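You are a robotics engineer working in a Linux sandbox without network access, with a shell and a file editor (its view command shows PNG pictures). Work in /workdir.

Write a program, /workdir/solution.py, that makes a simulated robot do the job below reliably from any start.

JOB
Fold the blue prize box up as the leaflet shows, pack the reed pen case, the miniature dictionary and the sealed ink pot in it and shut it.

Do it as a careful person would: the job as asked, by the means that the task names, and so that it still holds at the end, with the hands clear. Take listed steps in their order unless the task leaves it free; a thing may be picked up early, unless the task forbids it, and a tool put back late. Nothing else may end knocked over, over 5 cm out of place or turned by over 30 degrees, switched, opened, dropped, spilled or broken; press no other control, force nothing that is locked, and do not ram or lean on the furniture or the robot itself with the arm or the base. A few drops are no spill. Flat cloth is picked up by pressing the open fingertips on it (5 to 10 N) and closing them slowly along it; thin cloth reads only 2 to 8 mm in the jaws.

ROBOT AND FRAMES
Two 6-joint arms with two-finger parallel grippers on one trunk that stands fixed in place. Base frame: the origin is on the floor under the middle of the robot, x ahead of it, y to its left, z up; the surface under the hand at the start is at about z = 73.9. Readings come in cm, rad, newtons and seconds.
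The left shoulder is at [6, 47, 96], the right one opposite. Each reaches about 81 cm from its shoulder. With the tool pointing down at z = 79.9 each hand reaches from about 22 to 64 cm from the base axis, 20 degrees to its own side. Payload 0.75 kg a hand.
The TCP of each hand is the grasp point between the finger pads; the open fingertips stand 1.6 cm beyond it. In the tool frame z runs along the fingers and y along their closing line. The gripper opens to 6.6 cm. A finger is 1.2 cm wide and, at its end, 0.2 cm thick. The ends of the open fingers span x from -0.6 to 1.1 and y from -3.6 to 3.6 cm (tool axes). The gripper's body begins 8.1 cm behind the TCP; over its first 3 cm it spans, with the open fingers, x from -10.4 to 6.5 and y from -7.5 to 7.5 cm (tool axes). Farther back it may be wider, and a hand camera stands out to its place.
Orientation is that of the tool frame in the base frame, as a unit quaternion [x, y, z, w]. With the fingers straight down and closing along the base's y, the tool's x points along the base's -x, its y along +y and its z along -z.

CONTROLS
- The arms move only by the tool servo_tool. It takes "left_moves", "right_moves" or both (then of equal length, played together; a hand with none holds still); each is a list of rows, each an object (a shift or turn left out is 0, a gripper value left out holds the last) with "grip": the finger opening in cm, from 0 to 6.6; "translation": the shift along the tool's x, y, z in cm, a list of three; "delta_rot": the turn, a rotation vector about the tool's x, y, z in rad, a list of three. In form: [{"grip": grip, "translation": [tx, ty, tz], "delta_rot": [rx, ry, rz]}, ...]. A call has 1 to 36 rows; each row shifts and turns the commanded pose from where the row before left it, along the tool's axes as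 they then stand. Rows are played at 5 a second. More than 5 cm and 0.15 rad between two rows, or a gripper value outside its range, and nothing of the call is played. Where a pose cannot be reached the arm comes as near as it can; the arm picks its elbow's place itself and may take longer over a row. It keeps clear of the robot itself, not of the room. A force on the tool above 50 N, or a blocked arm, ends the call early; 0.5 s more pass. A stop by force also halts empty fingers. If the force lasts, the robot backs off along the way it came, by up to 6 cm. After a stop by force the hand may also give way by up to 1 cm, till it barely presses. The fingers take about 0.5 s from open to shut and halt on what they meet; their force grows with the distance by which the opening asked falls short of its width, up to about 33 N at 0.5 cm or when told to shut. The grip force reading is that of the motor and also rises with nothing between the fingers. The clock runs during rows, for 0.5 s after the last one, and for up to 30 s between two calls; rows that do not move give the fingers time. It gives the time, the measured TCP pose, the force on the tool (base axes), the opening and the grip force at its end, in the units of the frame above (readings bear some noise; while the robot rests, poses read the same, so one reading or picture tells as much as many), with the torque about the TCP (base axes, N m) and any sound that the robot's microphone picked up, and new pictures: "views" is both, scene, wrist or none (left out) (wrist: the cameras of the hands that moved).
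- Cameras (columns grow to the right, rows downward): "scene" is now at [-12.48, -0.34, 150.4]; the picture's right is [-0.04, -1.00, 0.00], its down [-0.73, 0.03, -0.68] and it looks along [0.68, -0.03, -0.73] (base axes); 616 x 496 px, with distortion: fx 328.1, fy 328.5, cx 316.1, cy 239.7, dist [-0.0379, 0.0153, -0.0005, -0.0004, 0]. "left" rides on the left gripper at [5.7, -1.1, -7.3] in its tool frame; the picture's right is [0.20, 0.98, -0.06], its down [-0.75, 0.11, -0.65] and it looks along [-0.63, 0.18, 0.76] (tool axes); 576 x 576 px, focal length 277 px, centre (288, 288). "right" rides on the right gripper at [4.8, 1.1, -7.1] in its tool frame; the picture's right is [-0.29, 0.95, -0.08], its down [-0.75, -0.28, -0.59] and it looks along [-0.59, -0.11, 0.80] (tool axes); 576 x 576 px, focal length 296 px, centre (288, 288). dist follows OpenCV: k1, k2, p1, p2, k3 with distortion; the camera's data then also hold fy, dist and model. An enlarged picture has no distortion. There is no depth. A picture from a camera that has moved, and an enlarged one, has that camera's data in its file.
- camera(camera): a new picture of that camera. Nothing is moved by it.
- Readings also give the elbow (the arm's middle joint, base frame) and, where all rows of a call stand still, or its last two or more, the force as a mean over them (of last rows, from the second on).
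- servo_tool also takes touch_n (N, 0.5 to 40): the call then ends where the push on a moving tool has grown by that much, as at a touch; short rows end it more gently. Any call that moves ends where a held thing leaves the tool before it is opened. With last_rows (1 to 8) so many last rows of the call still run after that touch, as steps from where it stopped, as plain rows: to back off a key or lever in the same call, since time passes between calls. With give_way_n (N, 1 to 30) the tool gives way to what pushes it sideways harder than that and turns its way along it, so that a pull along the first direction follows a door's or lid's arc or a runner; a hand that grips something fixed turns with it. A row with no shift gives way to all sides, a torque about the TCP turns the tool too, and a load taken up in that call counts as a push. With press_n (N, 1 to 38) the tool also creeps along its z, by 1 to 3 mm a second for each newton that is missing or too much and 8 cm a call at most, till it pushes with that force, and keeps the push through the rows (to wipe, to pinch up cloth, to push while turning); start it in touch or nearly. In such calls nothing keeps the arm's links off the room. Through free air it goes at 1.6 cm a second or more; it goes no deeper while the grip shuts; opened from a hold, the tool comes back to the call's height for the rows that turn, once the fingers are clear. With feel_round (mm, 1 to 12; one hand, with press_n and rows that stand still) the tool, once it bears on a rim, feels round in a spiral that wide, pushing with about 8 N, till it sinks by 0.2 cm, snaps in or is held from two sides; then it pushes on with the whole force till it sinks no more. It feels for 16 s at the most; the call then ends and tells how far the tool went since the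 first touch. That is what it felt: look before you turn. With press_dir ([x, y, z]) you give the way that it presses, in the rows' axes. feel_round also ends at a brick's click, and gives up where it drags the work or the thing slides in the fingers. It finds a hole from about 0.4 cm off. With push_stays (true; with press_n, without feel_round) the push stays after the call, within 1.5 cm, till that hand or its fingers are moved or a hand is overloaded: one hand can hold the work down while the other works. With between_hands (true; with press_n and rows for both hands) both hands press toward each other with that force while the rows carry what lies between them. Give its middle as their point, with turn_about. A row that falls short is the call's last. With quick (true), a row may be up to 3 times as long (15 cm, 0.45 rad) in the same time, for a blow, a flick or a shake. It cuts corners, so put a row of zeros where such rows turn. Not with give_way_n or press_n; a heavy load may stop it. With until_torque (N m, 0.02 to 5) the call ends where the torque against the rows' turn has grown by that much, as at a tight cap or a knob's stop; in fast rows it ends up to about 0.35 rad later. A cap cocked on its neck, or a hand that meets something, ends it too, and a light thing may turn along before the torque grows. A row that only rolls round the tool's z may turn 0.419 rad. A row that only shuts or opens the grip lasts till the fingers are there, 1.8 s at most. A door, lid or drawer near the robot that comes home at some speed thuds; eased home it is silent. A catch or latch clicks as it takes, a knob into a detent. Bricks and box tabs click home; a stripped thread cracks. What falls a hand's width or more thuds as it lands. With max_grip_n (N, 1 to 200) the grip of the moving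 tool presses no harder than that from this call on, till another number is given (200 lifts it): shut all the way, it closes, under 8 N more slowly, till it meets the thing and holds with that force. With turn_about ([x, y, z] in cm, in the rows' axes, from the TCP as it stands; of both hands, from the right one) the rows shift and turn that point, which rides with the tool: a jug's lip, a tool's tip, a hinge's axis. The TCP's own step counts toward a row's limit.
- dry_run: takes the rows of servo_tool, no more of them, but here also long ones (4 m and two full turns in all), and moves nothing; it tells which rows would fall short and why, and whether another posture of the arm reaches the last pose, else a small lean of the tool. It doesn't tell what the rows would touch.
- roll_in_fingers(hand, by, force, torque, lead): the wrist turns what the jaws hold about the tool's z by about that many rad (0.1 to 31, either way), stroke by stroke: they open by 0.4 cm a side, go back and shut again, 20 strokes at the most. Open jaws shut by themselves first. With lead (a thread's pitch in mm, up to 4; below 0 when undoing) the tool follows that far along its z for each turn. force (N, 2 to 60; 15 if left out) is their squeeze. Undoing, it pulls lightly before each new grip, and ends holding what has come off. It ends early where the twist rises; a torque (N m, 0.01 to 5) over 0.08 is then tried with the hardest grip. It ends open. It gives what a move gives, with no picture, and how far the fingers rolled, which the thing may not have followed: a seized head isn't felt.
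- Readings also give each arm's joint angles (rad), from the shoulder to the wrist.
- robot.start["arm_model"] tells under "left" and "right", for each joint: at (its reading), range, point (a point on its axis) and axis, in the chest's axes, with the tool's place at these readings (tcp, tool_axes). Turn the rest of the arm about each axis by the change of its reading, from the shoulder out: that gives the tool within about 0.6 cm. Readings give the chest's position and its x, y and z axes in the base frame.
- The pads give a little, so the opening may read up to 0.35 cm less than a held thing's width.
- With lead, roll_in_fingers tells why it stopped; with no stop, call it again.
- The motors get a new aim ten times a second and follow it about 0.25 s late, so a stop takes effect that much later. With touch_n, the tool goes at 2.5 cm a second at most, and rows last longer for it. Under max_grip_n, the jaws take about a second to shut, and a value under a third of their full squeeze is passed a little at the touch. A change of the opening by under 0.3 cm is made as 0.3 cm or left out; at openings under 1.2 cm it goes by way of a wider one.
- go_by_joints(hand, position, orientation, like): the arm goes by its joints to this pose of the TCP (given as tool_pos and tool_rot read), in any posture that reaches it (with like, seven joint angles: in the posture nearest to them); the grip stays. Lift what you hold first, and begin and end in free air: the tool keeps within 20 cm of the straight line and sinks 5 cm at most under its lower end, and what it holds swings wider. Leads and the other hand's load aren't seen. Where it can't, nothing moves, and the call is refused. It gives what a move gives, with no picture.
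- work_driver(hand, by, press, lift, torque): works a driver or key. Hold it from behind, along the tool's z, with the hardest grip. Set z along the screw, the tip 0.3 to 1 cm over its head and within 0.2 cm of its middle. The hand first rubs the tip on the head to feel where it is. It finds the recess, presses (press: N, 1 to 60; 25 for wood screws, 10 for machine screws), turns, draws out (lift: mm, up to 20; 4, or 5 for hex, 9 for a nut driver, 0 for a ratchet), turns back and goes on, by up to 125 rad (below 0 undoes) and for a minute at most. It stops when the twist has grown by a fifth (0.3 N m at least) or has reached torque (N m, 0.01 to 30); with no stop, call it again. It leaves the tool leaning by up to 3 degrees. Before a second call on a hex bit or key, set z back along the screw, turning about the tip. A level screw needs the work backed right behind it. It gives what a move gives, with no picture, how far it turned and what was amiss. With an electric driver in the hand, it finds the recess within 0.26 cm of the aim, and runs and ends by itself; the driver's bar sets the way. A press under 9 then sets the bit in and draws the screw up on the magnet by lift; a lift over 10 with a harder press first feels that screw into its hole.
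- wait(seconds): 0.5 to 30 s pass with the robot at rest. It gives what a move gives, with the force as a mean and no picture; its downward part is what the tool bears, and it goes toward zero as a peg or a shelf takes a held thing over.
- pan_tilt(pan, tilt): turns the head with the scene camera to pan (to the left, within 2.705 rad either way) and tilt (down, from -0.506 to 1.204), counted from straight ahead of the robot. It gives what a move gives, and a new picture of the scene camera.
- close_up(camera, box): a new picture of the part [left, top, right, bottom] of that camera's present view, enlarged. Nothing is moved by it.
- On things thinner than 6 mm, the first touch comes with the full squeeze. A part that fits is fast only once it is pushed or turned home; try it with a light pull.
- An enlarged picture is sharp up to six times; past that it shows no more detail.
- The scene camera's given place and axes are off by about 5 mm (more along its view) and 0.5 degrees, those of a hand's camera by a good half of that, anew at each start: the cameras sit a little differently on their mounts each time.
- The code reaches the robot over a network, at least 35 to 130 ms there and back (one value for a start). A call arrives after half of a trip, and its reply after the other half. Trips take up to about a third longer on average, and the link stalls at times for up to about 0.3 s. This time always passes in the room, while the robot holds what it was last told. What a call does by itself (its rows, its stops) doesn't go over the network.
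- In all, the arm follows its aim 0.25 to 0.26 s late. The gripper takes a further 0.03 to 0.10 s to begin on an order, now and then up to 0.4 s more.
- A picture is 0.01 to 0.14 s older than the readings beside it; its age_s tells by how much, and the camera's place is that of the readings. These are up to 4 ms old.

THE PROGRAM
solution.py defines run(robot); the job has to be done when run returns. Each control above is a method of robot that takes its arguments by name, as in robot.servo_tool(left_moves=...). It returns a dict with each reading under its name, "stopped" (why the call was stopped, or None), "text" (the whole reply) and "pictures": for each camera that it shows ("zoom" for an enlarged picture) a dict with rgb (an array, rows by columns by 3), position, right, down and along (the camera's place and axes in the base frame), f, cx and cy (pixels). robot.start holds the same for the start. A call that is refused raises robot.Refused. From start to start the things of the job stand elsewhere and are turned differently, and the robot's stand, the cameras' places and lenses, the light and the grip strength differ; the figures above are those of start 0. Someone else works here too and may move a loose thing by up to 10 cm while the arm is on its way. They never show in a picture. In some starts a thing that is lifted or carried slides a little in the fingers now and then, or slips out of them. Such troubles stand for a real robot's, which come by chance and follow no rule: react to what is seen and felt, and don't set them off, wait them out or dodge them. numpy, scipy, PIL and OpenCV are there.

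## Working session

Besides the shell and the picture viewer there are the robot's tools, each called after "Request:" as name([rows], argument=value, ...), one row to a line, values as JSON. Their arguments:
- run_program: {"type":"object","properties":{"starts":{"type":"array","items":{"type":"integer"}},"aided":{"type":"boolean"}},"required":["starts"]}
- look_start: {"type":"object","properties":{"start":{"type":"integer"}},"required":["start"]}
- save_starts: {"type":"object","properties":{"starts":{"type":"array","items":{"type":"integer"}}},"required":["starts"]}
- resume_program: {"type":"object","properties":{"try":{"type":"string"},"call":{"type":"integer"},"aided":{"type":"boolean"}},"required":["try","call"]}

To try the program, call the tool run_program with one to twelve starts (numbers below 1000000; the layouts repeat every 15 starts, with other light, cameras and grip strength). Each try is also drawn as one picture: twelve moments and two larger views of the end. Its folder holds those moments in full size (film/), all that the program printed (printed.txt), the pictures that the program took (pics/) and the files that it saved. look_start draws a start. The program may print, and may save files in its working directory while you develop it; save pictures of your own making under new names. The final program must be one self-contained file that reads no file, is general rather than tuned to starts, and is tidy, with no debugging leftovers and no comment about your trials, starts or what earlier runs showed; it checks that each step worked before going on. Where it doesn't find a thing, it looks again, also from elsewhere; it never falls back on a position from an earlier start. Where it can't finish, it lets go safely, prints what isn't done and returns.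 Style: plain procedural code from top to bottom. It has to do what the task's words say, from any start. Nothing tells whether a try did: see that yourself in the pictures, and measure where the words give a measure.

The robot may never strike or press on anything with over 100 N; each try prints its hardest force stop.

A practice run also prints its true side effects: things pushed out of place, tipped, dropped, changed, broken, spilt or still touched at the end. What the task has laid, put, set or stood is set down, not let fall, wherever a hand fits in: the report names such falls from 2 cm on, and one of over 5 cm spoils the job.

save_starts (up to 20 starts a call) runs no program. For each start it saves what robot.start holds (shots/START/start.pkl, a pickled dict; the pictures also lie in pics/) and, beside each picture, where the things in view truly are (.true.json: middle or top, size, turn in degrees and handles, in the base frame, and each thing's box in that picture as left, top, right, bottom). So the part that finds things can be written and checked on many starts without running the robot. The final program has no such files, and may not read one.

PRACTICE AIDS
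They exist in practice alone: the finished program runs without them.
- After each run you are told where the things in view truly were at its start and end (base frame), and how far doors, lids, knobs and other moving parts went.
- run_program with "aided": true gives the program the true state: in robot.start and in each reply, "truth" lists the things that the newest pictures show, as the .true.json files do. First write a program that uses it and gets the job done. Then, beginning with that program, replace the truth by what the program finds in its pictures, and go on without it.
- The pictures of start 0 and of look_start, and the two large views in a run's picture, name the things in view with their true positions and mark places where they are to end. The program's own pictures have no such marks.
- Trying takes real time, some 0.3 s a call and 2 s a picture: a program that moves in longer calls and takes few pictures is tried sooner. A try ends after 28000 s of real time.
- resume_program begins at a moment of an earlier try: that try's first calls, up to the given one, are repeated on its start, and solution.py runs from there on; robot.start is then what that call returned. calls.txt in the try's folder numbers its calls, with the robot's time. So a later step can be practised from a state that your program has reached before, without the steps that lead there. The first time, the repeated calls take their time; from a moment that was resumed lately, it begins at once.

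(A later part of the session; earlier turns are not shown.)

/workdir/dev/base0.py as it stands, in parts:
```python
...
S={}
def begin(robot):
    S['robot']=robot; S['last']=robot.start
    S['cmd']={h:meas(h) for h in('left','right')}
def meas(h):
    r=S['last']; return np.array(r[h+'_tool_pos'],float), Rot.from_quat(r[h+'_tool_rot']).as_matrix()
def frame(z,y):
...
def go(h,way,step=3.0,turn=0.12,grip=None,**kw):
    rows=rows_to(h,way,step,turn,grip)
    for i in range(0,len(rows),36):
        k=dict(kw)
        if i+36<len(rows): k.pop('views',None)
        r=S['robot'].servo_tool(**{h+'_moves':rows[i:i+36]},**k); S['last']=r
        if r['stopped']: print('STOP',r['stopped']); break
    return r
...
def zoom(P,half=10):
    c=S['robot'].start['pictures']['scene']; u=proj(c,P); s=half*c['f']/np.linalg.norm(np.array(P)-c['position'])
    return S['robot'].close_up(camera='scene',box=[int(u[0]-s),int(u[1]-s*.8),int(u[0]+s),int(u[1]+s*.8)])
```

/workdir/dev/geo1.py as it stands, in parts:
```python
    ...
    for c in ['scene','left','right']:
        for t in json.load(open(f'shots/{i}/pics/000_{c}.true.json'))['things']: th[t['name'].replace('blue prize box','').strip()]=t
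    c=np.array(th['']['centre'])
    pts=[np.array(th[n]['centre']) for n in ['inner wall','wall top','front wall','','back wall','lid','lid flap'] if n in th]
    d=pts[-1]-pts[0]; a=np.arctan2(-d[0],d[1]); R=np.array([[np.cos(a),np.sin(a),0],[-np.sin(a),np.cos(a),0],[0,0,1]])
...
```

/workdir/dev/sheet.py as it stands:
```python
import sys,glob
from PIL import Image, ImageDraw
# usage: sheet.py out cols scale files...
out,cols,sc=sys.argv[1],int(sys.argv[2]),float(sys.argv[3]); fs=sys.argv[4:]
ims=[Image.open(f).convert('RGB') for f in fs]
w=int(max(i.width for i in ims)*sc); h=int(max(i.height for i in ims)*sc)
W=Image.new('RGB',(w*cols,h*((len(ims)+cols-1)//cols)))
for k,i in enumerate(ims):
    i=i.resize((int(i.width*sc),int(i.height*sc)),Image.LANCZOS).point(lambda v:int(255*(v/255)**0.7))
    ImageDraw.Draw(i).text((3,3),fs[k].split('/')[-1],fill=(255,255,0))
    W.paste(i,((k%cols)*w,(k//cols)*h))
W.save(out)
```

View /workdir/view/a.png

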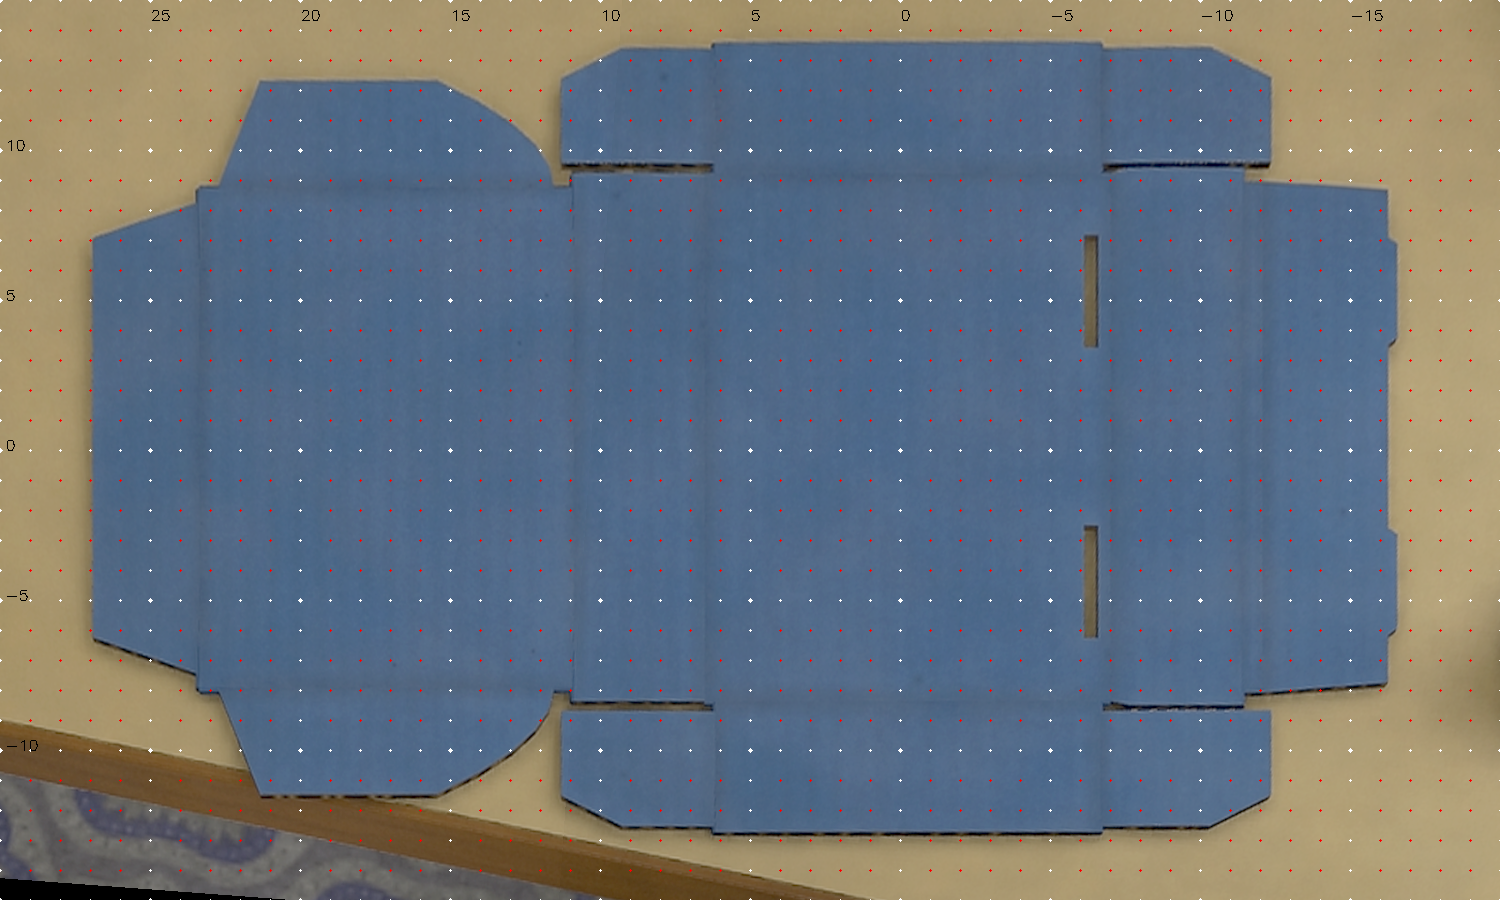

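```bash
cd /workdir; cat > dev/model.py <<'EOF'
import numpy as np, cv2
from scipy.spatial.transform import Rotation as Rot
HALF=0.15
def rotm(w): return Rot.from_rotvec(w).as_matrix()
def pose(R=None,p=(0,0,0)):
    T=np.eye(4); T[:3,3]=p
    if R is not None: T[:3,:3]=R
    return T
def inv(T): return pose(T[:3,:3].T,-T[:3,:3].T@T[:3,3])
def apply(T,P): return np.asarray(P,float)@T[:3,:3].T+T[:3,3]
def both(half): return half+[(-u,v) for u,v in half[::-1]]
def make_panels():
    P={'floor':(None,None,None,both([(8.65,-6.65),(8.65,6.65)])),
       'front':('floor',(0,-6.65),(-1,0),both([(8.85,-10.97),(8.85,-6.65)])),
       'top':('front',(0,-10.97),(-1,0),both([(8.45,-11.64),(8.45,-10.97)])),
       'inner':('top',(0,-11.64),(-1,0),both([(2.95,-15.74),(3.15,-16.03),(6.35,-16.03),(6.55,-15.74),(8.13,-15.74),(8.45,-11.64)])),
       'back':('floor',(0,6.65),(1,0),both([(8.7,6.65),(8.7,10.95)])),
       'lid':('back',(0,10.95),(1,0),both([(8.3,10.95),(8.3,23.27)])),
       'flap':('lid',(0,23.25),(1,0),both([(7.75,23.27),(6.6,26.72)]))}
    for s,n in((1,'far'),(-1,'near')):
        m=lambda pts:[(s*u,v) for u,v in pts][::s]
        P[n]=('floor',(s*8.65,0),(0,-s),m([(8.65,-6.38),(13,-6.38),(13,6.38),(8.65,6.38)]))
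        P[n+'_fe']=(n,(0,-6.33),(-1,0),m([(9.04,-11.9),(11.85,-11.9),(12.83,-9.93),(12.83,-6.38),(9.04,-6.38)]))
        P[n+'_be']=(n,(0,6.33),(1,0),m([(9.04,6.38),(12.83,6.38),(12.83,9.4),(11.85,11.37),(9.04,11.37)]))
        P[n+'_wing']=('lid',(s*8.22,0),(0,-s),m([(8.3,11.65),(9.0,11.85),(9.7,12.4),(10.7,13.55),(11.77,15.45),(11.77,21.25),(8.3,22.5)]))
    return P
PANELS=make_panels()
def frames(ang):
    F={}
    for n,(par,piv,ax,_) in PANELS.items():
        if par is None: F[n]=np.eye(4); continue
        R=rotm(np.radians(ang.get(n,0))*np.array([*ax,0.])); p=np.array([*piv,0.])
        F[n]=F[par]@pose(R,p-R@p)
    return F
def cam_pose(c): return pose(Rot.from_matrix(np.stack([c['right'],c['down'],c['along']],1)).as_matrix(),c['position'])
def project(c,Q):
    x=Q[...,0]/Q[...,2]; y=Q[...,1]/Q[...,2]
    if c.get('dist') is not None:
        k1,k2,p1,p2,k3=c['dist']; r=x*x+y*y; g=1+r*(k1+r*(k2+r*k3))
        x,y=x*g+2*p1*x*y+p2*(r+2*x*x),y*g+p1*(r+2*y*y)+2*p2*x*y
    return np.stack([c['cx']+c['f']*x-.5,c['cy']+c.get('fy',c['f'])*y-.5],-1)
def inside(poly,P):
    a=np.array(poly); b=np.roll(a,-1,0); x,y=P[:,0,None],P[:,1,None]
    cross=((a[:,1]>y)!=(b[:,1]>y))&(x<a[:,0]+(y-a[:,1])*(b[:,0]-a[:,0])/(b[:,1]-a[:,1]+1e-12))
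    return cross.sum(1)%2==1
def make_rims(step=0.4):
    out={}
    for n,(_,_,_,poly) in PANELS.items():
        P=[];N=[]
        for a,b in zip(np.array(poly),np.roll(poly,-1,0)):
            L=np.linalg.norm(b-a); k=int(L/step)
            for t in (np.arange(k)+.5)/max(k,1): P.append(a+t*(b-a)); N.append([(b-a)[1]/L,-(b-a)[0]/L])
        P=np.array(P);N=np.array(N)
        free=~np.any([inside(q[3],P+0.2*N) for m,q in PANELS.items() if m!=n],0)
        out[n]=(np.c_[P[free],np.zeros(free.sum())],np.c_[N[free],np.zeros(free.sum())])
    return out
RIMS=make_rims()
def blueness(rgb):
    f=cv2.GaussianBlur(rgb.astype('f4'),(0,0),0.7)
    return f[...,2]-f[...,0], (f[...,2]-f[...,0])/(f[...,2]+f[...,0]+20)
def sample(im,uv): return cv2.remap(im,uv[...,0].astype('f4'),uv[...,1].astype('f4'),cv2.INTER_LINEAR,borderMode=cv2.BORDER_REPLICATE)
def fit_flat(c,T,reach=(40,25,15,8,5,3,3),names=None):
    """T: box in camera"""
    d,b=blueness(c['rgb']); b=np.clip(b,0.1,0.35); H,W=b.shape
    names=names or list(RIMS)
    P=np.concatenate([RIMS[n][0] for n in names])+[0,0,HALF]; N=np.concatenate([RIMS[n][1] for n in names])
    for r in reach:
        Q=apply(T,P); uv=project(c,Q); t=project(c,apply(T,P+0.01*np.cross([0,0,1],N)))-uv
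        n=np.stack([t[:,1],-t[:,0]],1); n/=np.linalg.norm(n,axis=1)[:,None]
        n*=np.sign(((project(c,apply(T,P+0.01*N))-uv)*n).sum(1))[:,None]
        s=np.arange(-r-2,r+2.01,0.5); pr=sample(b,uv[:,None]+s[None,:,None]*n[:,None])
        g=pr[:,:-4]-pr[:,4:]; k=np.clip(g.argmax(1),2,g.shape[1]-3); i=np.arange(len(k))
        gg=np.stack([np.clip(g[i,k+j],1e-6,9) for j in range(-2,3)],1)
        e=s[k+2]+0.5*(gg*np.arange(-2,3)).sum(1)/gg.sum(1)
        out=sample(c['rgb'].astype('f4'),(uv+(e+5)[:,None]*n)[:,None])[:,0]
        ok=(g.max(1)>0.1)&(Q[:,2]>2)&(uv>3).all(1)&(uv<[W-4,H-4]).all(1)&(out[:,0]>1.25*out[:,2])
        J=[]
        for j in range(6):
            x=np.zeros(6);x[j]=1e-4
            J.append(((project(c,apply(pose(rotm(x[:3]),x[3:]),Q))-uv)*n).sum(1)/1e-4)
        J=np.array(J).T[ok]; e=e[ok]; x=np.zeros(6)
        for it in range(8):
            w=1/(1+((e-J@x)/(r/5))**2)
            A=(J.T*w)@J+np.diag([1e2]*3+[1]*3)*r*r/9
            x=np.linalg.solve(A,(J.T*w)@e)
        T=pose(rotm(x[:3]),x[3:])@T
    return T,(abs(e-J@x)<1).sum(),np.median(abs(e-J@x))
def draw(c,T,ang={},sc=1):
    im=cv2.resize(c['rgb'],None,fx=sc,fy=sc,interpolation=cv2.INTER_CUBIC); F=frames(ang)
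    for n,q in PANELS.items():
        Q=apply(T@F[n],np.c_[q[3],np.full(len(q[3]),HALF)])
        if (Q[:,2]>1).all(): cv2.polylines(im,[((project(c,Q)+.5)*sc*16-8).astype('i4')],True,(255,255,0),1,cv2.LINE_AA,4)
    return im
EOF
cat > dev/geo2.py <<'EOF'
import json,pickle,sys
from model import *
from PIL import Image
np.set_printoptions(precision=2,suppress=True,linewidth=200)
for i in range(15):
    th={}
    for c in ['scene','left','right']:
        for t in json.load(open(f'shots/{i}/pics/000_{c}.true.json'))['things']: th[t['name'].replace('blue prize box','').strip()]=t
    pts=[np.array(th[n]['centre']) for n in ['inner wall','wall top','front wall','','back wall','lid','lid flap'] if n in th]
    d=pts[-1]-pts[0]; B=pose(rotm([0,0,np.arctan2(-d[0],d[1])]),th['']['centre'])
    s=pickle.load(open(f'shots/{i}/start.pkl','rb'))
    for h in ['left','right']:
        c=s['pictures'][h]; C=cam_pose(c); T,n,e=fit_flat(c,inv(C)@B)
        Tool=pose(Rot.from_quat(s[h+'_tool_rot']).as_matrix(),s[h+'_tool_pos'])
        Ct=B@inv(T); E=Ct@inv(C); Tt=E@Tool
        if n>80: print(i,h,n,round(e,2),'cam',Ct[:3,3]-C[:3,3],'tcp',Tt[:3,3]-Tool[:3,3],'rot',np.degrees(Rot.from_matrix(E[:3,:3]).as_rotvec()),'mount',(inv(Tool)@C)[:3,3],(inv(Tool)@C)[:3,2],c['f'])
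        if i<4: Image.fromarray(draw(c,T)).save(f'view/t{i}{h}.png')
EOF
python3 dev/geo2.py; python3 dev/sheet.py view/a.png 4 0.8 view/t?left.png view/t?right.png
```

```text
0 left 184 0.31 cam [-1.35 -0.21 -0.2 ] tcp [-1.05  0.02  0.08] rot [ 1.27 -2.49  0.67] mount [ 5.72 -1.01 -7.27] [-0.63  0.18  0.76] 277.4
0 right 88 0.08 cam [-1.01  0.06  0.35] tcp [-0.64  0.21  0.59] rot [ 1.3  -3.01  0.02] mount [ 4.82  1.22 -7.02] [-0.59 -0.11  0.8 ] 295.8
2 left 219 0.16 cam [-0.29  0.35  0.53] tcp [-0.62  0.45  0.32] rot [-1.36  1.76  2.97] mount [ 5.59 -1.7  -7.45] [-0.56  0.17  0.81] 295.6
2 right 130 0.14 cam [-0.36  0.28  0.67] tcp [-0.55  0.15  0.55] rot [-0.07  1.34 -1.43] mount [ 5.11  0.87 -6.9 ] [-0.57 -0.17  0.8 ] 282.4
3 left 182 0.06 cam [-1.46 -0.45 -0.34] tcp [-1.15 -0.79 -0.16] rot [-1.9  -2.48 -1.29] mount [ 4.65 -0.84 -6.84] [-0.56  0.15  0.82] 325.6
5 left 246 0.08 cam [-0.78  0.07  0.34] tcp [-1.09 -0.28  0.06] rot [-3.83  2.08  1.6 ] mount [ 5.42 -1.56 -7.31] [-0.64  0.16  0.75] 276.7
6 left 149 0.38 cam [-0.87 -0.08  0.84] tcp [-1.1   0.02  0.68] rot [-0.54  1.56  1.82] mount [ 5.47 -0.98 -7.23] [-0.51  0.19  0.84] 330.0
7 left 159 0.12 cam [-0.7  -0.04  0.07] tcp [-0.49 -0.34  0.2 ] rot [-0.02 -1.3  -3.01] mount [ 5.68 -0.98 -7.13] [-0.59  0.17  0.79] 306.4
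7 right 129 0.06 cam [-0.9   0.14  0.71] tcp [-0.85  0.4   0.71] rot [-1.03  0.26  4.68] mount [ 4.83  1.   -7.06] [-0.51 -0.16  0.84] 327.4
8 left 141 0.06 cam [-0.74 -1.49  0.33] tcp [-0.04 -0.87  1.02] rot [ 6.63 -4.99 -2.2 ] mount [ 5.19 -1.42 -7.44] [-0.51  0.18  0.84] 282.0
8 right 114 0.18 cam [-1.15 -0.57  1.1 ] tcp [-1.42 -0.58  0.91] rot [ 0.73  1.83 -1.07] mount [ 5.57  1.76 -7.26] [-0.6  -0.09  0.79] 289.5
9 left 221 0.12 cam [-0.73 -0.65 -0.54] tcp [-0.42 -0.18 -0.18] rot [ 2.7  -3.04  1.57] mount [ 5.34 -1.24 -6.95] [-0.55  0.18  0.82] 321.3
10 left 150 0.23 cam [-1.37 -0.51  0.27] tcp [-1.17 -0.45  0.43] rot [ 0.48 -1.65 -0.03] mount [ 5.19 -1.3  -6.92] [-0.62  0.1   0.78] 294.4
10 right 138 0.12 cam [-0.63 -0.12  0.58] tcp [-0.62 -0.08  0.58] rot [-0.11  0.    0.56] mount [ 5.25  1.18 -6.75] [-0.5  -0.19  0.84] 305.9
11 left 165 0.13 cam [-1.12 -0.49 -0.86] tcp [-0.69  0.33 -0.28] rot [ 4.33 -4.49  3.19] mount [ 5.29 -1.52 -7.18] [-0.57  0.18  0.8 ] 308.9
11 right 163 0.12 cam [-1.44  0.96  0.42] tcp [-0.86  0.81  0.93] rot [-2.08 -4.3   1.09] mount [ 5.63  1.77 -7.37] [-0.54 -0.18  0.82] 278.7
12 left 182 0.08 cam [-0.67 -0.58  0.38] tcp [-0.88 -0.23  0.29] rot [-1.77  0.54  6.7 ] mount [ 5.08 -0.89 -7.2 ] [-0.64  0.1   0.76] 305.8
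13 left 177 0.07 cam [-1.05  0.37 -0.3 ] tcp [-0.94  0.34 -0.22] rot [ 0.6  -0.77 -1.19] mount [ 5.1  -0.79 -7.28] [-0.53  0.21  0.82] 348.4
13 right 82 0.07 cam [0.33 0.44 1.05] tcp [ 0.24 -0.03  1.11] rot [-3.26  0.53 -0.96] mount [ 4.52  1.59 -6.88] [-0.59 -0.19  0.78] 323.1
14 left 161 0.09 cam [-0.94 -0.82 -0.16] tcp [-0.56 -0.7   0.14] rot [ 0.91 -3.04  0.08] mount [ 5.05 -1.58 -7.31] [-0.55  0.14  0.82] 301.2
14 right 156 0.08 cam [-0.7  -0.18  0.29] tcp [-0.77 -0.12  0.22] rot [ 1.48  0.26 -1.34] mount [ 5.43  1.83 -7.36] [-0.58 -0.13  0.8 ] 287.7
```

View /workdir/view/a.png

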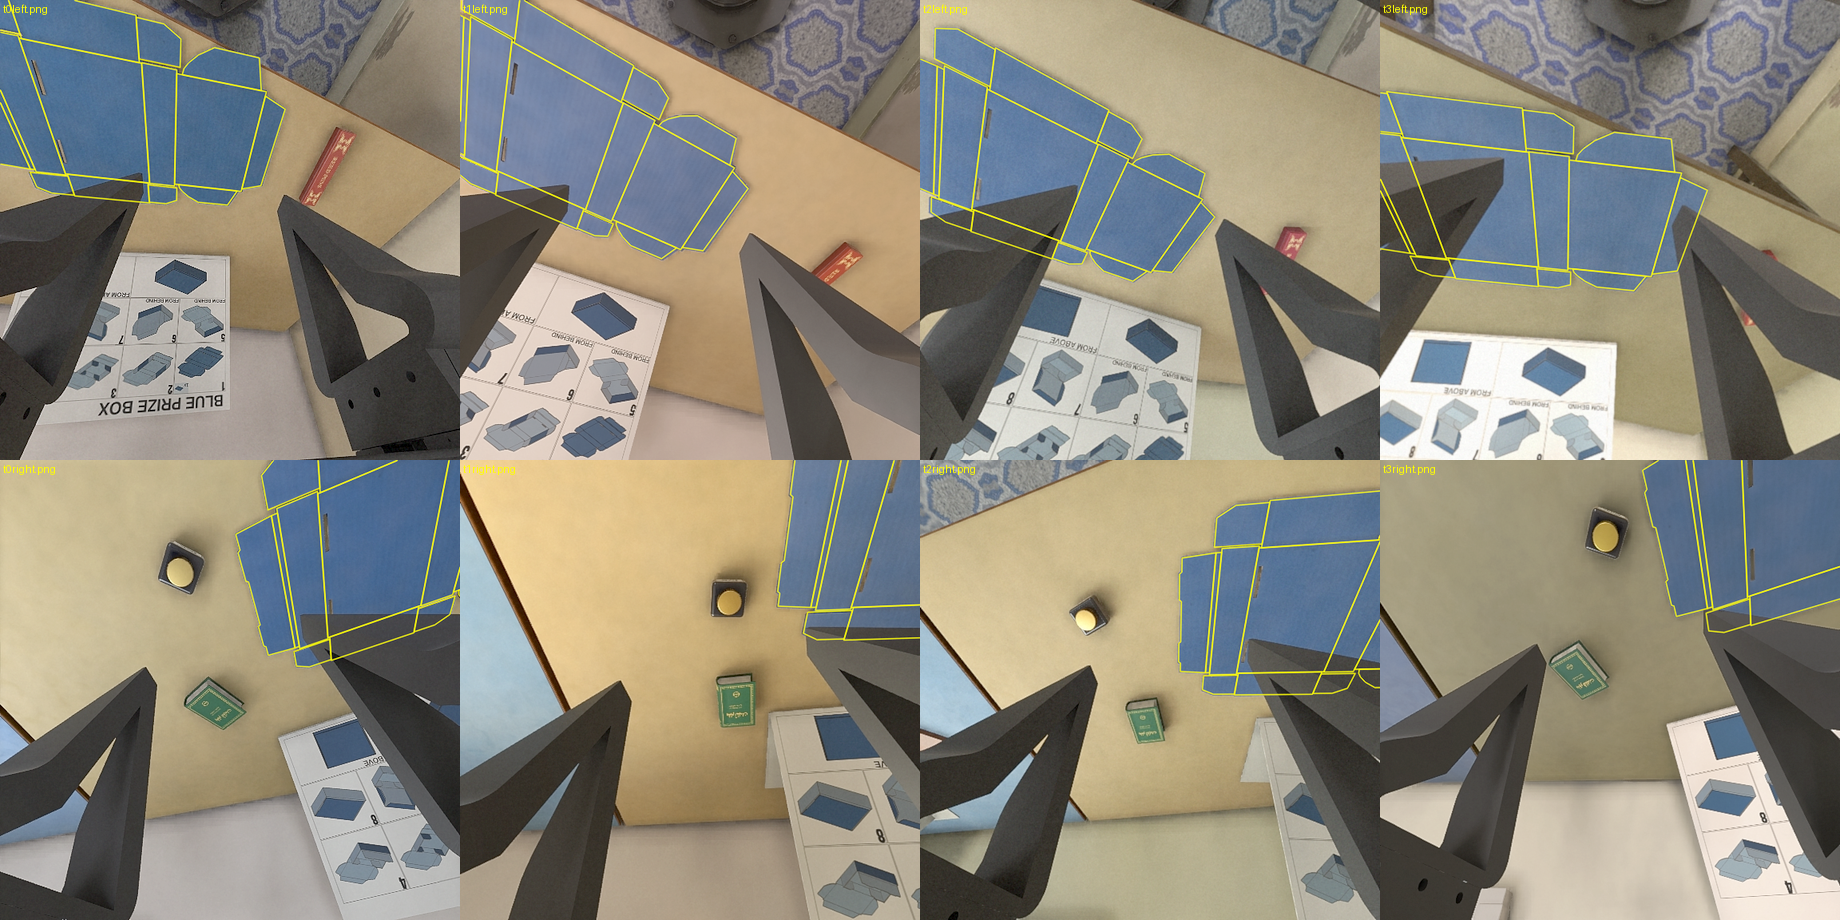

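```bash
cd /workdir
cat > dev/kin.py <<'EOF'
import numpy as np
from model import *
SIGN={'left':1,'right':-1}
LOW=np.array([-3.054,-1.815,0.035,-3.054,-1.833,-3.054]); HIGH=np.array([3.054,1.222,3.107,3.054,2.199,3.054])
def arm_of(start,h):
    m=start['arm_model'][h]; k=[0,1,3,4,5,6]; c=np.array(start['chest position'])
    return dict(at=np.array(m['at'])[k],pt=np.array(m['point'])[k]+c,ax=np.array(m['axis'])[k],tool=pose(Rot.from_matrix(np.array(m['tool_axes']).T).as_matrix(),np.array(m['tcp'])+c))
def turn(a,t):
    K=np.array([[0,-a[2],a[1]],[a[2],0,-a[0]],[-a[1],a[0],0]])
    return np.eye(3)+np.sin(t)*K+(1-np.cos(t))*K@K
def fk(arm,q,full=False):
    T=np.eye(4); A=[];P=[]
    for a,p,d in zip(arm['ax'],arm['pt'],q-arm['at']):
        A.append(T[:3,:3]@a); P.append(apply(T,p))
        R=turn(a/np.linalg.norm(a),d); T=T@pose(R,p-R@p)
    T=T@arm['tool']
    return (T,np.array(A),np.array(P)) if full else T
def diff(A,B): return np.r_[A[:3,3]-B[:3,3],Rot.from_matrix(A[:3,:3]@B[:3,:3].T).as_rotvec()]
def ik(arm,T,q,n=40):
    q=np.array(q,float); W=np.array([1,1,1,20,20,20.])
    for i in range(n):
        F,A,P=fk(arm,q,True); e=diff(T,F)*W
        if np.linalg.norm(e)<0.003: break
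        J=np.c_[np.cross(A,F[:3,3]-P),A].T*W[:,None]
        d=np.linalg.solve(J.T@J+0.5*np.eye(6),J.T@e); d*=min(1,0.4/abs(d).max())
        q=np.clip(q+d,LOW,HIGH)
    return q,np.linalg.norm(e)
def joints(r,h): return np.array(r[h+'_joint angles'])[[0,1,3,4,5,6]]
def tool(r,h): return pose(Rot.from_quat(r[h+'_tool_rot']).as_matrix(),r[h+'_tool_pos'])
def aim(head,lean,roll):
    """degrees: heading of lean (base yaw), lean from straight down, roll (0: bracket on the upper side)"""
    return rotm([0,0,np.radians(head)])@rotm([0,-np.radians(lean),0])@np.diag([-1.,1,-1])@rotm([0,0,np.radians(roll)])
EOF
cd dev; python3 -c "
import pickle
from kin import *
np.set_printoptions(precision=3,suppress=True,linewidth=200)
for i in range(4):
  s=pickle.load(open(f'../shots/{i}/start.pkl','rb'))
  for h in ['left','right']:
    a=arm_of(s,h); T,A,P=fk(a,np.zeros(6),True)
    print(h,P.round(2).tolist(),T[:3,3]); print(diff(fk(a,joints(s,h)),tool(s,h)))
    if i==0: print(A,T)
"
```

```text
left [[6.0, 46.99, 91.2], [6.0, 46.99, 96.0], [11.96, 46.98, 126.0], [11.95, 46.98, 146.0], [11.96, 46.98, 156.0], [11.96, 46.99, 166.47]] [ 11.958  46.986 175.97 ]
[ 0.036  0.019  0.012 -0.    -0.001  0.   ]
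[[ 0.  0. -1.]
 [-0.  1.  0.]
 [-0.  1.  0.]
 [-0.  0. -1.]
 [-0.  1.  0.]
 [-0.  0. -1.]] [[  1.      0.001  -0.001  11.958]
 [ -0.001   1.     -0.     46.986]
 [  0.001   0.      1.    175.97 ]
 [  0.      0.      0.      1.   ]]
right [[6.0, -47.01, 91.19], [6.0, -47.01, 96.0], [11.96, -47.01, 126.0], [11.96, -47.01, 146.0], [11.97, -47.01, 156.0], [11.98, -47.01, 166.47]] [ 11.968 -47.003 175.969]
[-0.05  -0.004 -0.01   0.002  0.001  0.001]
[[ 0.  0.  1.]
 [-0.  1.  0.]
 [-0.  1. -0.]
 [ 0.  0.  1.]
 [ 0.  1. -0.]
 [ 0.  0.  1.]] [[  1.     -0.001  -0.001  11.968]
 [  0.001   1.      0.    -47.003]
 [  0.001  -0.      1.    175.969]
 [  0.      0.      0.      1.   ]]
left [[6.0, 47.0, 91.21], [6.0, 47.0, 96.01], [11.96, 47.0, 126.01], [11.96, 47.0, 146.01], [11.96, 47.0, 156.01], [11.97, 47.0, 166.48]] [ 11.96   46.995 175.977]
[ 0.046  0.006 -0.002 -0.    -0.     0.002]
right [[6.0, -47.0, 91.2], [6.0, -47.0, 96.01], [11.95, -47.0, 126.01], [11.95, -47.0, 146.02], [11.94, -47.0, 156.02], [11.94, -47.0, 166.5]] [ 11.931 -47.003 175.997]
[ 0.013 -0.018  0.008 -0.     0.    -0.001]
left [[6.01, 47.0, 91.19], [6.01, 47.0, 96.0], [11.97, 47.0, 126.0], [11.97, 46.99, 146.0], [11.96, 47.0, 156.0], [11.96, 47.0, 166.48]] [ 11.953  47.003 175.967]
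[ 0.027 -0.022  0.009  0.001 -0.001 -0.001]
right [[6.01, -47.0, 91.2], [6.01, -47.0, 96.0], [11.96, -47.0, 126.0], [11.97, -47.0, 146.0], [11.96, -47.0, 156.0], [11.96, -47.0, 166.47]] [ 11.952 -47.003 175.969]
[ 0.014 -0.002 -0.003 -0.     0.003 -0.001]
left [[6.0, 46.99, 91.2], [6.0, 46.99, 96.01], [11.96, 46.99, 126.0], [11.95, 46.98, 146.01], [11.96, 46.99, 156.01], [11.96, 46.99, 166.48]] [ 11.957  46.987 175.982]
[-0.046 -0.029 -0.054  0.002  0.001  0.001]
right [[6.0, -47.01, 91.21], [6.0, -47.01, 96.01], [11.96, -47.01, 126.01], [11.96, -47.01, 146.01], [11.96, -47.01, 156.01], [11.97, -47.01, 166.48]] [ 11.958 -47.012 175.984]
[-0.013  0.012  0.004  0.002  0.001  0.001]
```

```bash
cd /workdir; cat > dev/kin.py <<'EOF'
from model import *
SIDE={'left':1,'right':-1}
LOW=np.array([-3.054,-1.815,0.035,-3.054,-1.833,-3.054]); HIGH=np.array([3.054,1.222,3.107,3.054,2.199,3.054])
UPPER=np.hypot(5.96,30); KINK=np.arctan2(5.96,30)
def rz(a): c,s=np.cos(a),np.sin(a); return np.array([[c,-s,0],[s,c,0],[0,0,1.]])
def ry(a): c,s=np.cos(a),np.sin(a); return np.array([[c,0,s],[0,1.,0],[-s,0,c]])
LINKS=np.array([[0,0,0],[5.96,0,30],[0,0,20],[0,0,10],[0,0,10.47],[0,0,9.5]])
def fk(h,q,full=False):
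    R=np.eye(3); p=np.array([6,47.*SIDE[h],96]); A=[];P=[]
    for j in range(6):
        pitch=j in(1,2,4); A.append(R[:,1 if pitch else 2]); P.append(p)
        R=R@(ry(q[j]) if pitch else rz(q[j])); p=p+R@LINKS[j]
    return (pose(R,p),np.array(A),np.array(P)) if full else pose(R,p)
def ik(h,T):
    w=T[:3,3]-19.97*T[:3,2]-[6,47*SIDE[h],96]; r=np.hypot(w[0],w[1]); d=np.linalg.norm(w)
    b=np.arccos(np.clip((d*d-UPPER**2-900)/(60*UPPER),-1,1))
    q1=np.arctan2(w[1],w[0]); q3=b+KINK; q2=np.arctan2(r,w[2])-np.arctan2(30*np.sin(b),UPPER+30*np.cos(b))-KINK
    M=(rz(q1)@ry(q2+q3)).T@T[:3,:3]
    return np.array([q1,q2,q3,np.arctan2(M[1,2],M[0,2]),np.arccos(np.clip(M[2,2],-1,1)),np.arctan2(M[2,1],-M[2,0])]),d
def diff(A,B): return np.r_[A[:3,3]-B[:3,3],Rot.from_matrix(A[:3,:3]@B[:3,:3].T).as_rotvec()]
def joints(r,h): s=-SIDE[h]; return np.array(r[h+'_joint angles'])[[0,1,3,4,5,6]]*[s,1,1,s,1,s]
def tool(r,h): return pose(Rot.from_quat(r[h+'_tool_rot']).as_matrix(),r[h+'_tool_pos'])
def aim(head,lean,roll):
    """degrees: heading of lean (base yaw), lean from straight down, roll (0: bracket on the upper side)"""
    return rz(np.radians(head))@ry(np.radians(180-lean))@rz(np.radians(roll))
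EOF
cat > dev/build.sh <<'EOF'
#!/bin/bash
# build.sh a.py b.py ... -> solution.py
cd /workdir/dev; cat "$@" | grep -v -E '^from (model|kin|base0|ctl|see|calib|steps|dbg|things|fold) import' > ../solution.py; python3 -m py_compile ../solution.py
EOF
chmod +x dev/build.sh
cat > dev/e_cal.py <<'EOF'
import pickle
def run(robot):
    begin(robot); rng=np.random.default_rng(0); log=[]
    th={t['name']:t for t in robot.start['truth']}; c=np.array(th['blue prize box']['centre'])
    B=pose(rz(np.radians(th['blue prize box']['yaw'])),c)
    park={'left':[30,35,100],'right':[30,-40,100]}
    P=np.concatenate([v[0] for v in RIMS.values()])
    for h in park: go(h,[(park[h],aim(0,0,0))],grip=0)
    for h in park:
        cam=robot.start['pictures'][h]; M=inv(tool(robot.start,h))@cam_pose(cam); n=0
        while n<28:
            p=c+[rng.uniform(-12,8),rng.uniform(-12,22),rng.uniform(9,20)]
            R=aim(-SIDE[h]*rng.uniform(10,110),rng.uniform(0,55),rng.uniform(-100,100)); T=pose(R,p)
            q,d=ik(h,T); Q=apply(inv(T@M)@B,P); uv=project(cam,Q)
            if d>58.5 or abs(q[5])>2 or not 0.5<q[4]<2.1 or ((uv>0).all(1)&(uv<576).all(1)&(Q[:,2]>0)).mean()<0.6: continue
            n+=1
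            q0=ik(h,pose(S['cmd'][h][1],S['cmd'][h][0]))[0]; p0=S['cmd'][h][0]
            way=[(p0+(p-p0)*t,fk(h,q0+(q-q0)*t)[:3,:3]) for t in(.25,.5,.75,1)]
            r=go(h,way+[way[-1]]*2,views='wrist'); r['cmd']=T; log.append((h,r))
        go(h,[(p+[0,0,5],aim(-SIDE[h]*50,20,0)),(park[h],aim(0,0,0))])
    pickle.dump((robot.start,log),open('log.pkl','wb'))
EOF
dev/build.sh model.py kin.py base0.py e_cal.py
```

```text
(no output)
```

Request:
run_program(starts=[8,11], aided=true)

```text
start 8: the program ran to its end; ended at 211 s after 60 calls; force stops 0; side effects: none; picture: runs/004_start8/film.png
truly, at the start (base frame, cm): blue prize box middle [47.6, -10.0, 73.1], turned 17.0 degrees; reed pen case middle [47.5, 34.0, 74.1], turned -17.0 degrees; blue prize box inside top [47.5, -9.8, 73.3], turned 17.0 degrees; miniature dictionary middle [66.7, -18.4, 74.4], turned -54.0 degrees; sealed ink pot middle [54.6, -28.8, 74.6], turned -79.0 degrees; blue prize box left front ear middle [39.8, -21.7, 73.1], turned to -0.0 degrees (shut 90.0, open 0.0); blue prize box lid flap middle [40.5, 14.0, 73.1], turned to 0.0 degrees (shut 90.0, open 0.0); blue prize box left side middle [37.2, -13.1, 73.1], turned to 0.0 degrees (shut 90.0, open 0.0); blue prize box left lid wing middle [33.2, 3.9, 73.1], turned to 0.0 degrees (shut 90.0, open 0.0); blue prize box lid middle [42.7, 6.4, 73.1], turned to -0.0 degrees (shut 90.0, open 0.0); blue prize box front wall middle [50.1, -18.4, 73.1], turned to -0.0 degrees (shut 90.0, open 0.0); blue prize box wall top middle [50.8, -20.8, 73.1], turned to -0.0 degrees (shut 90.0, open 0.0); blue prize box inner wall middle [51.5, -23.2, 73.1], turned to 0.0 degrees (shut 90.0, open 0.0); blue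 prize box left back ear middle [34.7, -4.6, 73.1], turned to 0.0 degrees (shut 90.0, open 0.0); blue prize box right lid wing middle [52.0, 9.5, 73.1], turned to 0.0 degrees (shut 90.0, open 0.0); blue prize box back wall middle [45.1, -1.5, 73.1], turned to -0.0 degrees (shut 90.0, open 0.0)
truly, at the end (base frame, cm): blue prize box middle [47.6, -10.0, 73.1], turned 17.0 degrees; reed pen case middle [47.5, 34.0, 74.1], turned -17.0 degrees; blue prize box inside top [47.5, -9.8, 73.3], turned 17.0 degrees; miniature dictionary middle [66.7, -18.4, 74.4], turned -54.0 degrees; sealed ink pot middle [54.6, -28.8, 74.6], turned -79.0 degrees; blue prize box left front ear middle [39.8, -21.7, 73.1], turned to -0.0 degrees (shut 90.0, open 0.0); blue prize box lid flap middle [40.5, 14.0, 73.1], turned to 0.0 degrees (shut 90.0, open 0.0); blue prize box inner wall middle [51.5, -23.2, 73.1], turned to 0.0 degrees (shut 90.0, open 0.0); blue prize box left side middle [37.2, -13.1, 73.1], turned to 0.0 degrees (shut 90.0, open 0.0); blue prize box wall top middle [50.8, -20.8, 73.1], turned to -0.0 degrees (shut 90.0, open 0.0); blue prize box front wall middle [50.1, -18.4, 73.1], turned to -0.0 degrees (shut 90.0, open 0.0); blue prize box lid middle [42.7, 6.4, 73.1], turned to -0.0 degrees (shut 90.0, open 0.0); blue prize box left lid wing middle [33.2, 3.9, 73.1], turned to 0.0 degrees (shut 90.0, open 0.0); blue prize box right lid wing middle [52.0, 9.5, 73.1], turned to 0.0 degrees (shut 90.0, open 0.0); blue prize box left back ear middle [34.7, -4.6, 73.1], turned to 0.0 degrees (shut 90.0, open 0.0)
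truly, parts that move: blue prize box left front ear turns from 90 (shut) to 0 (open) degrees: -0 at the start, -0 to -0 on the way, -0 at the end; blue prize box lid flap turns from 90 (shut) to 0 (open) degrees: 0 at the start, 0 to 0 on the way, 0 at the end; blue prize box left side turns from 90 (shut) to 0 (open) degrees: 0 at the start, 0 to 0 on the way, 0 at the end; blue prize box left lid wing turns from 90 (shut) to 0 (open) degrees: 0 at the start, 0 to 0 on the way, 0 at the end; blue prize box lid turns from 90 (shut) to 0 (open) degrees: -0 at the start, -0 to -0 on the way, -0 at the end; blue prize box front wall turns from 90 (shut) to 0 (open) degrees: -0 at the start, -0 to -0 on the way, -0 at the end; blue prize box wall top turns from 90 (shut) to 0 (open) degrees: -0 at the start, -0 to -0 on the way, -0 at the end; blue prize box inner wall turns from 90 (shut) to 0 (open) degrees: 0 at the start, 0 to 0 on the way, 0 at the end

start 11: the program ran to its end; ended at 198 s after 60 calls; force stops 0; side effects: none; picture: runs/004_start11/film.png
truly, at the start (base frame, cm): blue prize box middle [39.3, -10.8, 73.3], turned -1.0 degrees; reed pen case middle [55.5, 33.7, 74.2], turned -16.0 degrees; blue prize box inside top [39.3, -10.7, 73.4], turned -1.0 degrees; miniature dictionary middle [52.6, -32.3, 74.4], turned -119.0 degrees; sealed ink pot middle [35.8, -39.3, 74.7], turned -78.0 degrees; blue prize box wall top middle [39.1, -22.1, 73.3], turned to -0.0 degrees (shut 90.0, open 0.0); blue prize box inner wall middle [39.0, -24.6, 73.3], turned to 0.0 degrees (shut 90.0, open 0.0); blue prize box front wall middle [39.1, -19.7, 73.3], turned to -0.0 degrees (shut 90.0, open 0.0); blue prize box left front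 ear middle [28.3, -19.7, 73.3], turned to -0.0 degrees (shut 90.0, open 0.0); blue prize box left lid wing middle [29.8, 6.7, 73.3], turned to 0.0 degrees (shut 90.0, open 0.0); blue prize box left back ear middle [28.7, -1.9, 73.3], turned to 0.0 degrees (shut 90.0, open 0.0); blue prize box left side middle [28.5, -10.6, 73.3], turned to 0.0 degrees (shut 90.0, open 0.0); blue prize box lid middle [39.6, 6.3, 73.3], turned to -0.0 degrees (shut 90.0, open 0.0); blue prize box back wall middle [39.5, -2.0, 73.3], turned to -0.0 degrees (shut 90.0, open 0.0); blue prize box right front ear middle [49.9, -20.1, 73.3], turned to -0.0 degrees (shut 90.0, open 0.0); blue prize box lid flap middle [39.8, 14.1, 73.3], turned to 0.0 degrees (shut 90.0, open 0.0)
truly, at the end (base frame, cm): blue prize box middle [39.3, -10.8, 73.3], turned -1.0 degrees; reed pen case middle [55.5, 33.7, 74.2], turned -16.0 degrees; blue prize box inside top [39.3, -10.7, 73.4], turned -1.0 degrees; miniature dictionary middle [52.6, -32.3, 74.4], turned -119.0 degrees; sealed ink pot middle [35.8, -39.3, 74.7], turned -78.0 degrees; blue prize box inner wall middle [39.0, -24.6, 73.3], turned to 0.0 degrees (shut 90.0, open 0.0); blue prize box wall top middle [39.1, -22.1, 73.3], turned to -0.0 degrees (shut 90.0, open 0.0); blue prize box left front ear middle [28.3, -19.7, 73.3], turned to -0.0 degrees (shut 90.0, open 0.0); blue prize box front wall middle [39.1, -19.7, 73.3], turned to -0.0 degrees (shut 90.0, open 0.0); blue prize box lid flap middle [39.8, 14.1, 73.3], turned to 0.0 degrees (shut 90.0, open 0.0); blue prize box right front ear middle [49.9, -20.1, 73.3], turned to -0.0 degrees (shut 90.0, open 0.0); blue prize box left lid wing middle [29.8, 6.7, 73.3], turned to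 0.0 degrees (shut 90.0, open 0.0); blue prize box left side middle [28.5, -10.6, 73.3], turned to 0.0 degrees (shut 90.0, open 0.0); blue prize box lid middle [39.6, 6.3, 73.3], turned to -0.0 degrees (shut 90.0, open 0.0); blue prize box right lid wing middle [49.4, 6.4, 73.3], turned to 0.0 degrees (shut 90.0, open 0.0); blue prize box right side middle [50.1, -11.0, 73.3], turned to 0.0 degrees (shut 90.0, open 0.0)
truly, parts that move: blue prize box wall top turns from 90 (shut) to 0 (open) degrees: -0 at the start, -0 to -0 on the way, -0 at the end; blue prize box inner wall turns from 90 (shut) to 0 (open) degrees: 0 at the start, 0 to 0 on the way, 0 at the end; blue prize box front wall turns from 90 (shut) to 0 (open) degrees: -0 at the start, -0 to -0 on the way, -0 at the end; blue prize box left front ear turns from 90 (shut) to 0 (open) degrees: -0 at the start, -0 to -0 on the way, -0 at the end; blue prize box left lid wing turns from 90 (shut) to 0 (open) degrees: 0 at the start, 0 to 0 on the way, 0 at the end; blue prize box left back ear turns from 90 (shut) to 0 (open) degrees: 0 at the start, 0 to 0 on the way, 0 at the end; blue prize box left side turns from 90 (shut) to 0 (open) degrees: 0 at the start, 0 to 0 on the way, 0 at the end; blue prize box lid turns from 90 (shut) to 0 (open) degrees: -0 at the start, -0 to -0 on the way, -0 at the end
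```

```bash
cd /workdir/dev; cat > cal1.py <<'EOF'
import pickle,sys
from kin import *
from scipy.optimize import least_squares
np.set_printoptions(precision=2,suppress=True,linewidth=200)
MASS=[0.8,0.79,0.32,0.41,0.12,0.6]; COM=np.array([[0,0,0],[1.2,0,20.6],[0,0,10.5],[0,0,5],[0,0,4.7],[-0.8,0,-0.5]])
def gravity(h,q):
    R=np.eye(3); p=np.zeros(3); A=[];P=[];C=[]
    for j in range(6):
        pitch=j in(1,2,4); A.append(R[:,1 if pitch else 2]); P.append(p)
        R=R@(ry(q[j]) if pitch else rz(q[j])); C.append(p+R@COM[j]); p=p+R@LINKS[j]
    return np.array([sum(A[j]@np.cross(C[k]-P[j],[0,0,-0.0981*MASS[k]]) for k in range(j,6)) for j in range(6)])
if __name__=='__main__':
  out={}
  for d in sys.argv[1:]:
    s,log=pickle.load(open(d+'/log.pkl','rb'))
    th={t['name'].replace('blue prize box','').strip():t for t in s['truth']}
    v=np.array(th['lid flap']['centre'])-th['inner wall']['centre']; B=pose(rz(np.arctan2(-v[0],v[1])),th['']['centre'])
    for hand in SIDE:
        data=[]; prev=joints(s,hand)
        for h,r in log:
            if h!=hand: continue
            c=r['pictures'][h]; C=cam_pose(c); T,n,e=fit_flat(c,inv(C)@B,(60,40,25,15,8,5,3,3))
            q=joints(r,h)
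            if n>120 and e<0.3: data.append((q,tool(r,h),B@inv(T)@inv(C)@tool(r,h),gravity(h,q),np.sign(q-prev),ik(h,r['cmd'])[0]-q))
            prev=q
        out[d,hand]=data; print(d,hand,len(data))
  pickle.dump(out,open('cal.pkl','wb'))
  for q,T,Tt,g,s,dq in data: e=diff(Tt,T); print(q,e[:3],np.degrees(e[3:]),g[1:],np.degrees(dq))
EOF
python3 cal1.py ../runs/004_start8 ../runs/004_start11
cat > cal2.py <<'EOF'
from cal1 import *
out=pickle.load(open('cal.pkl','rb'))
def se3(x): return pose(rotm(x[3:]),x[:3])
def model(x,h,q,T,g,s):
    dq=x[:6]+x[6:12]*g+x[12:18]*np.tanh(g/0.05)+x[18:24]*s+x[36:42]*np.sin(q)+x[42:48]*np.cos(q)
    O=pose(None,[43,-10,74])
    return O@se3(x[24:30])@inv(O)@fk(h,q+dq)@inv(fk(h,q))@T@se3(x[30:36])
for (d,h),data in out.items():
  for name,use in [('off',[0,4,5]),('+sag',[0,1,4,5]),('+play',[0,1,2,4,5]),('+dir',[0,1,2,3,4,5]),('+ecc',[0,1,2,3,4,5,6,7])]:
    sig=np.array([[.05]*6,[.01]*6,[.01]*6,[.01]*6,[.5]*3+[.01]*3,[.5]*3+[.02]*3,[.01]*6,[.01]*6]); 
    for k in range(8):
        if k not in use: sig[k]=0
    sig=sig.ravel(); idx=sig>0
    def full(z): x=np.zeros(48); x[idx]=z*sig[idx]; return x
    def res(z): return np.array([diff(Tt,model(full(z),h,q,T,g,s)) for q,T,Tt,g,s,dq in data])
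    f=least_squares(lambda z:np.r_[(res(z)/[.05,.05,.05,.002,.002,.002]).ravel(),z],np.zeros(idx.sum()),loss='soft_l1',f_scale=2,max_nfev=12)
    e=res(f.x); print(d,h,name,e[:,:3].std(0),np.degrees(e[:,3:].std(0)))
    if name=='+dir':
        x=full(f.x).reshape(8,6); x[:4]=np.degrees(x[:4]); x[4:6,3:]=np.degrees(x[4:6,3:]); print(x[:6])
EOF
time python3 cal2.py
```

```text
../runs/004_start8 left 12
../runs/004_start8 right 0
../runs/004_start11 left 10
../runs/004_start11 right 11
[ 1.18  0.3   2.16 -0.9   0.56  0.58] [-1.37  0.79  0.47] [ 0.46 -1.79  4.72] [ 5.04  2.41  0.16 -0.01 -0.02] [ 0.42 -1.33  0.42  0.25 -0.33  0.33]
[ 0.6  -0.06  2.52  1.68  0.61 -1.34] [-1.67 -0.44 -0.22] [-2.63 -2.52  2.52] [ 3.16  2.59 -0.22 -0.31  0.03] [-0.19 -0.61  0.42  1.03 -0.07 -0.77]
[ 0.56  0.27  1.8   0.3   0.95 -1.16] [-0.56 -0.2   0.57] [-1.54 -3.41  2.44] [ 5.62  3.14 -0.17  0.08  0.  ] [ 0.18  0.5   0.24  0.11 -0.4   0.07]
[ 0.76  0.28  1.75 -0.2   0.68 -0.89] [-0.87  0.13  1.1 ] [-1.03 -3.37  2.65] [ 5.93  3.4   0.04  0.29 -0.02] [ 0.18  0.61 -0.22  0.11 -0.35  0.17]
[ 0.56  0.38  1.67  0.07  1.04 -0.36] [-0.37  0.18  0.73] [-1.64 -2.97  2.34] [ 6.17  3.15 -0.05  0.08  0.  ] [-0.21 -1.64  0.66 -0.07 -0.61 -0.31]
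[ 0.99  0.32  2.   -0.1   0.75  0.18] [-0.75  0.58  0.53] [ 0.04 -3.25  3.52] [ 5.37  2.64  0.04  0.09 -0.  ] [ 0.13 -1.41  0.45  0.35 -0.39 -0.24]
[ 1.04  0.47  1.67 -0.31  0.71  1.38] [-1.02  1.2   0.63] [-0.37 -3.76  3.14] [6.64 3.12 0.14 0.18 0.01] [ 0.29  0.44 -0.07 -0.05 -0.43  0.45]
[ 1.06  0.59  1.3  -0.17  0.79  1.37] [-1.24  0.99  0.72] [-0.33 -4.49  2.43] [7.63 3.57 0.12 0.29 0.02] [ 0.51  0.37 -0.13  0.5  -0.16  0.33]
[1.14 0.7  1.01 0.01 1.41 0.38] [-0.94  0.62  0.25] [ 0.29 -4.7   1.8 ] [7.97 3.48 0.01 0.06 0.  ] [ 0.16  0.28 -0.16  0.73 -0.02 -0.5 ]
[ 0.46  0.33  1.7   0.48  0.98 -1.15] [-0.69 -0.31  0.45] [-2.13 -3.22  2.01] [ 6.02  3.24 -0.25  0.07  0.  ] [-0.38 -1.34  1.07  0.65 -0.97 -0.98]
[ 0.84  0.68  1.02 -0.06  1.31 -0.53] [-0.63  0.3   0.95] [-1.16 -3.81  1.53] [ 7.97  3.55  0.01  0.13 -0.01] [-0.21 -0.02  0.85  0.17 -0.56 -0.4 ]
../runs/004_start8 left off [0.11 0.06 0.12] [0.25 0.32 0.3 ]
../runs/004_start8 left +sag [0.12 0.06 0.11] [0.23 0.33 0.29]
../runs/004_start8 left +play [0.12 0.07 0.11] [0.22 0.32 0.12]
../runs/004_start8 left +dir [0.12 0.06 0.1 ] [0.23 0.3  0.11]
[[-1.93  0.91 -3.16  6.57  1.55  0.17]
 [-0.   -0.01  0.82 -1.27 -0.62 -0.04]
 [-0.    0.04 -0.11 -0.31 -0.19 -1.11]
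 [-0.03 -0.02  0.05 -0.14  0.04 -0.07]
 [ 0.49 -0.51  0.02  0.4  -0.05 -0.28]
 [ 0.33 -0.35 -1.04  0.27 -0.69  0.1 ]]
../runs/004_start8 left +ecc [0.1  0.06 0.1 ] [0.21 0.29 0.07]Traceback (most recent call last):
  File "/workdir/dev/cal2.py", line 16, in <module>
    f=least_squares(lambda z:np.r_[(res(z)/[.05,.05,.05,.002,.002,.002]).ravel(),z],np.zeros(idx.sum()),loss='soft_l1',f_scale=2,max_nfev=12)
    return func(*args, **kwargs)
    vector_fun = VectorFunction(
        fun_wrapped,
    ...<6 lines>...
        workers=workers
    )
    self._update_fun()
    ~~~~~~~~~~~~~~~~^^
    self.f = self.fun_wrapped(xp_copy(self.x))
             ~~~~~~~~~~~~~~~~^^^^^^^^^^^^^^^^^
    return np.atleast_1d(self.fun(x))
                         ~~~~~~~~^^^
    return self.f(x, *self.args, **self.kwargs)
           ~~~~~~^^^^^^^^^^^^^^^^^^^^^^^^^^^^^^
  File "/workdir/dev/cal2.py", line 16, in <lambda>
    f=least_squares(lambda z:np.r_[(res(z)/[.05,.05,.05,.002,.002,.002]).ravel(),z],np.zeros(idx.sum()),loss='soft_l1',f_scale=2,max_nfev=12)
                                    ~~~~~~^~~~~~~~~~~~~~~~~~~~~~~~~~~~~
ValueError: operands could not be broadcast together with shapes (0,) (6,) 

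real	0m3.605s
user	0m4.683s
sys	0m0.024s
```

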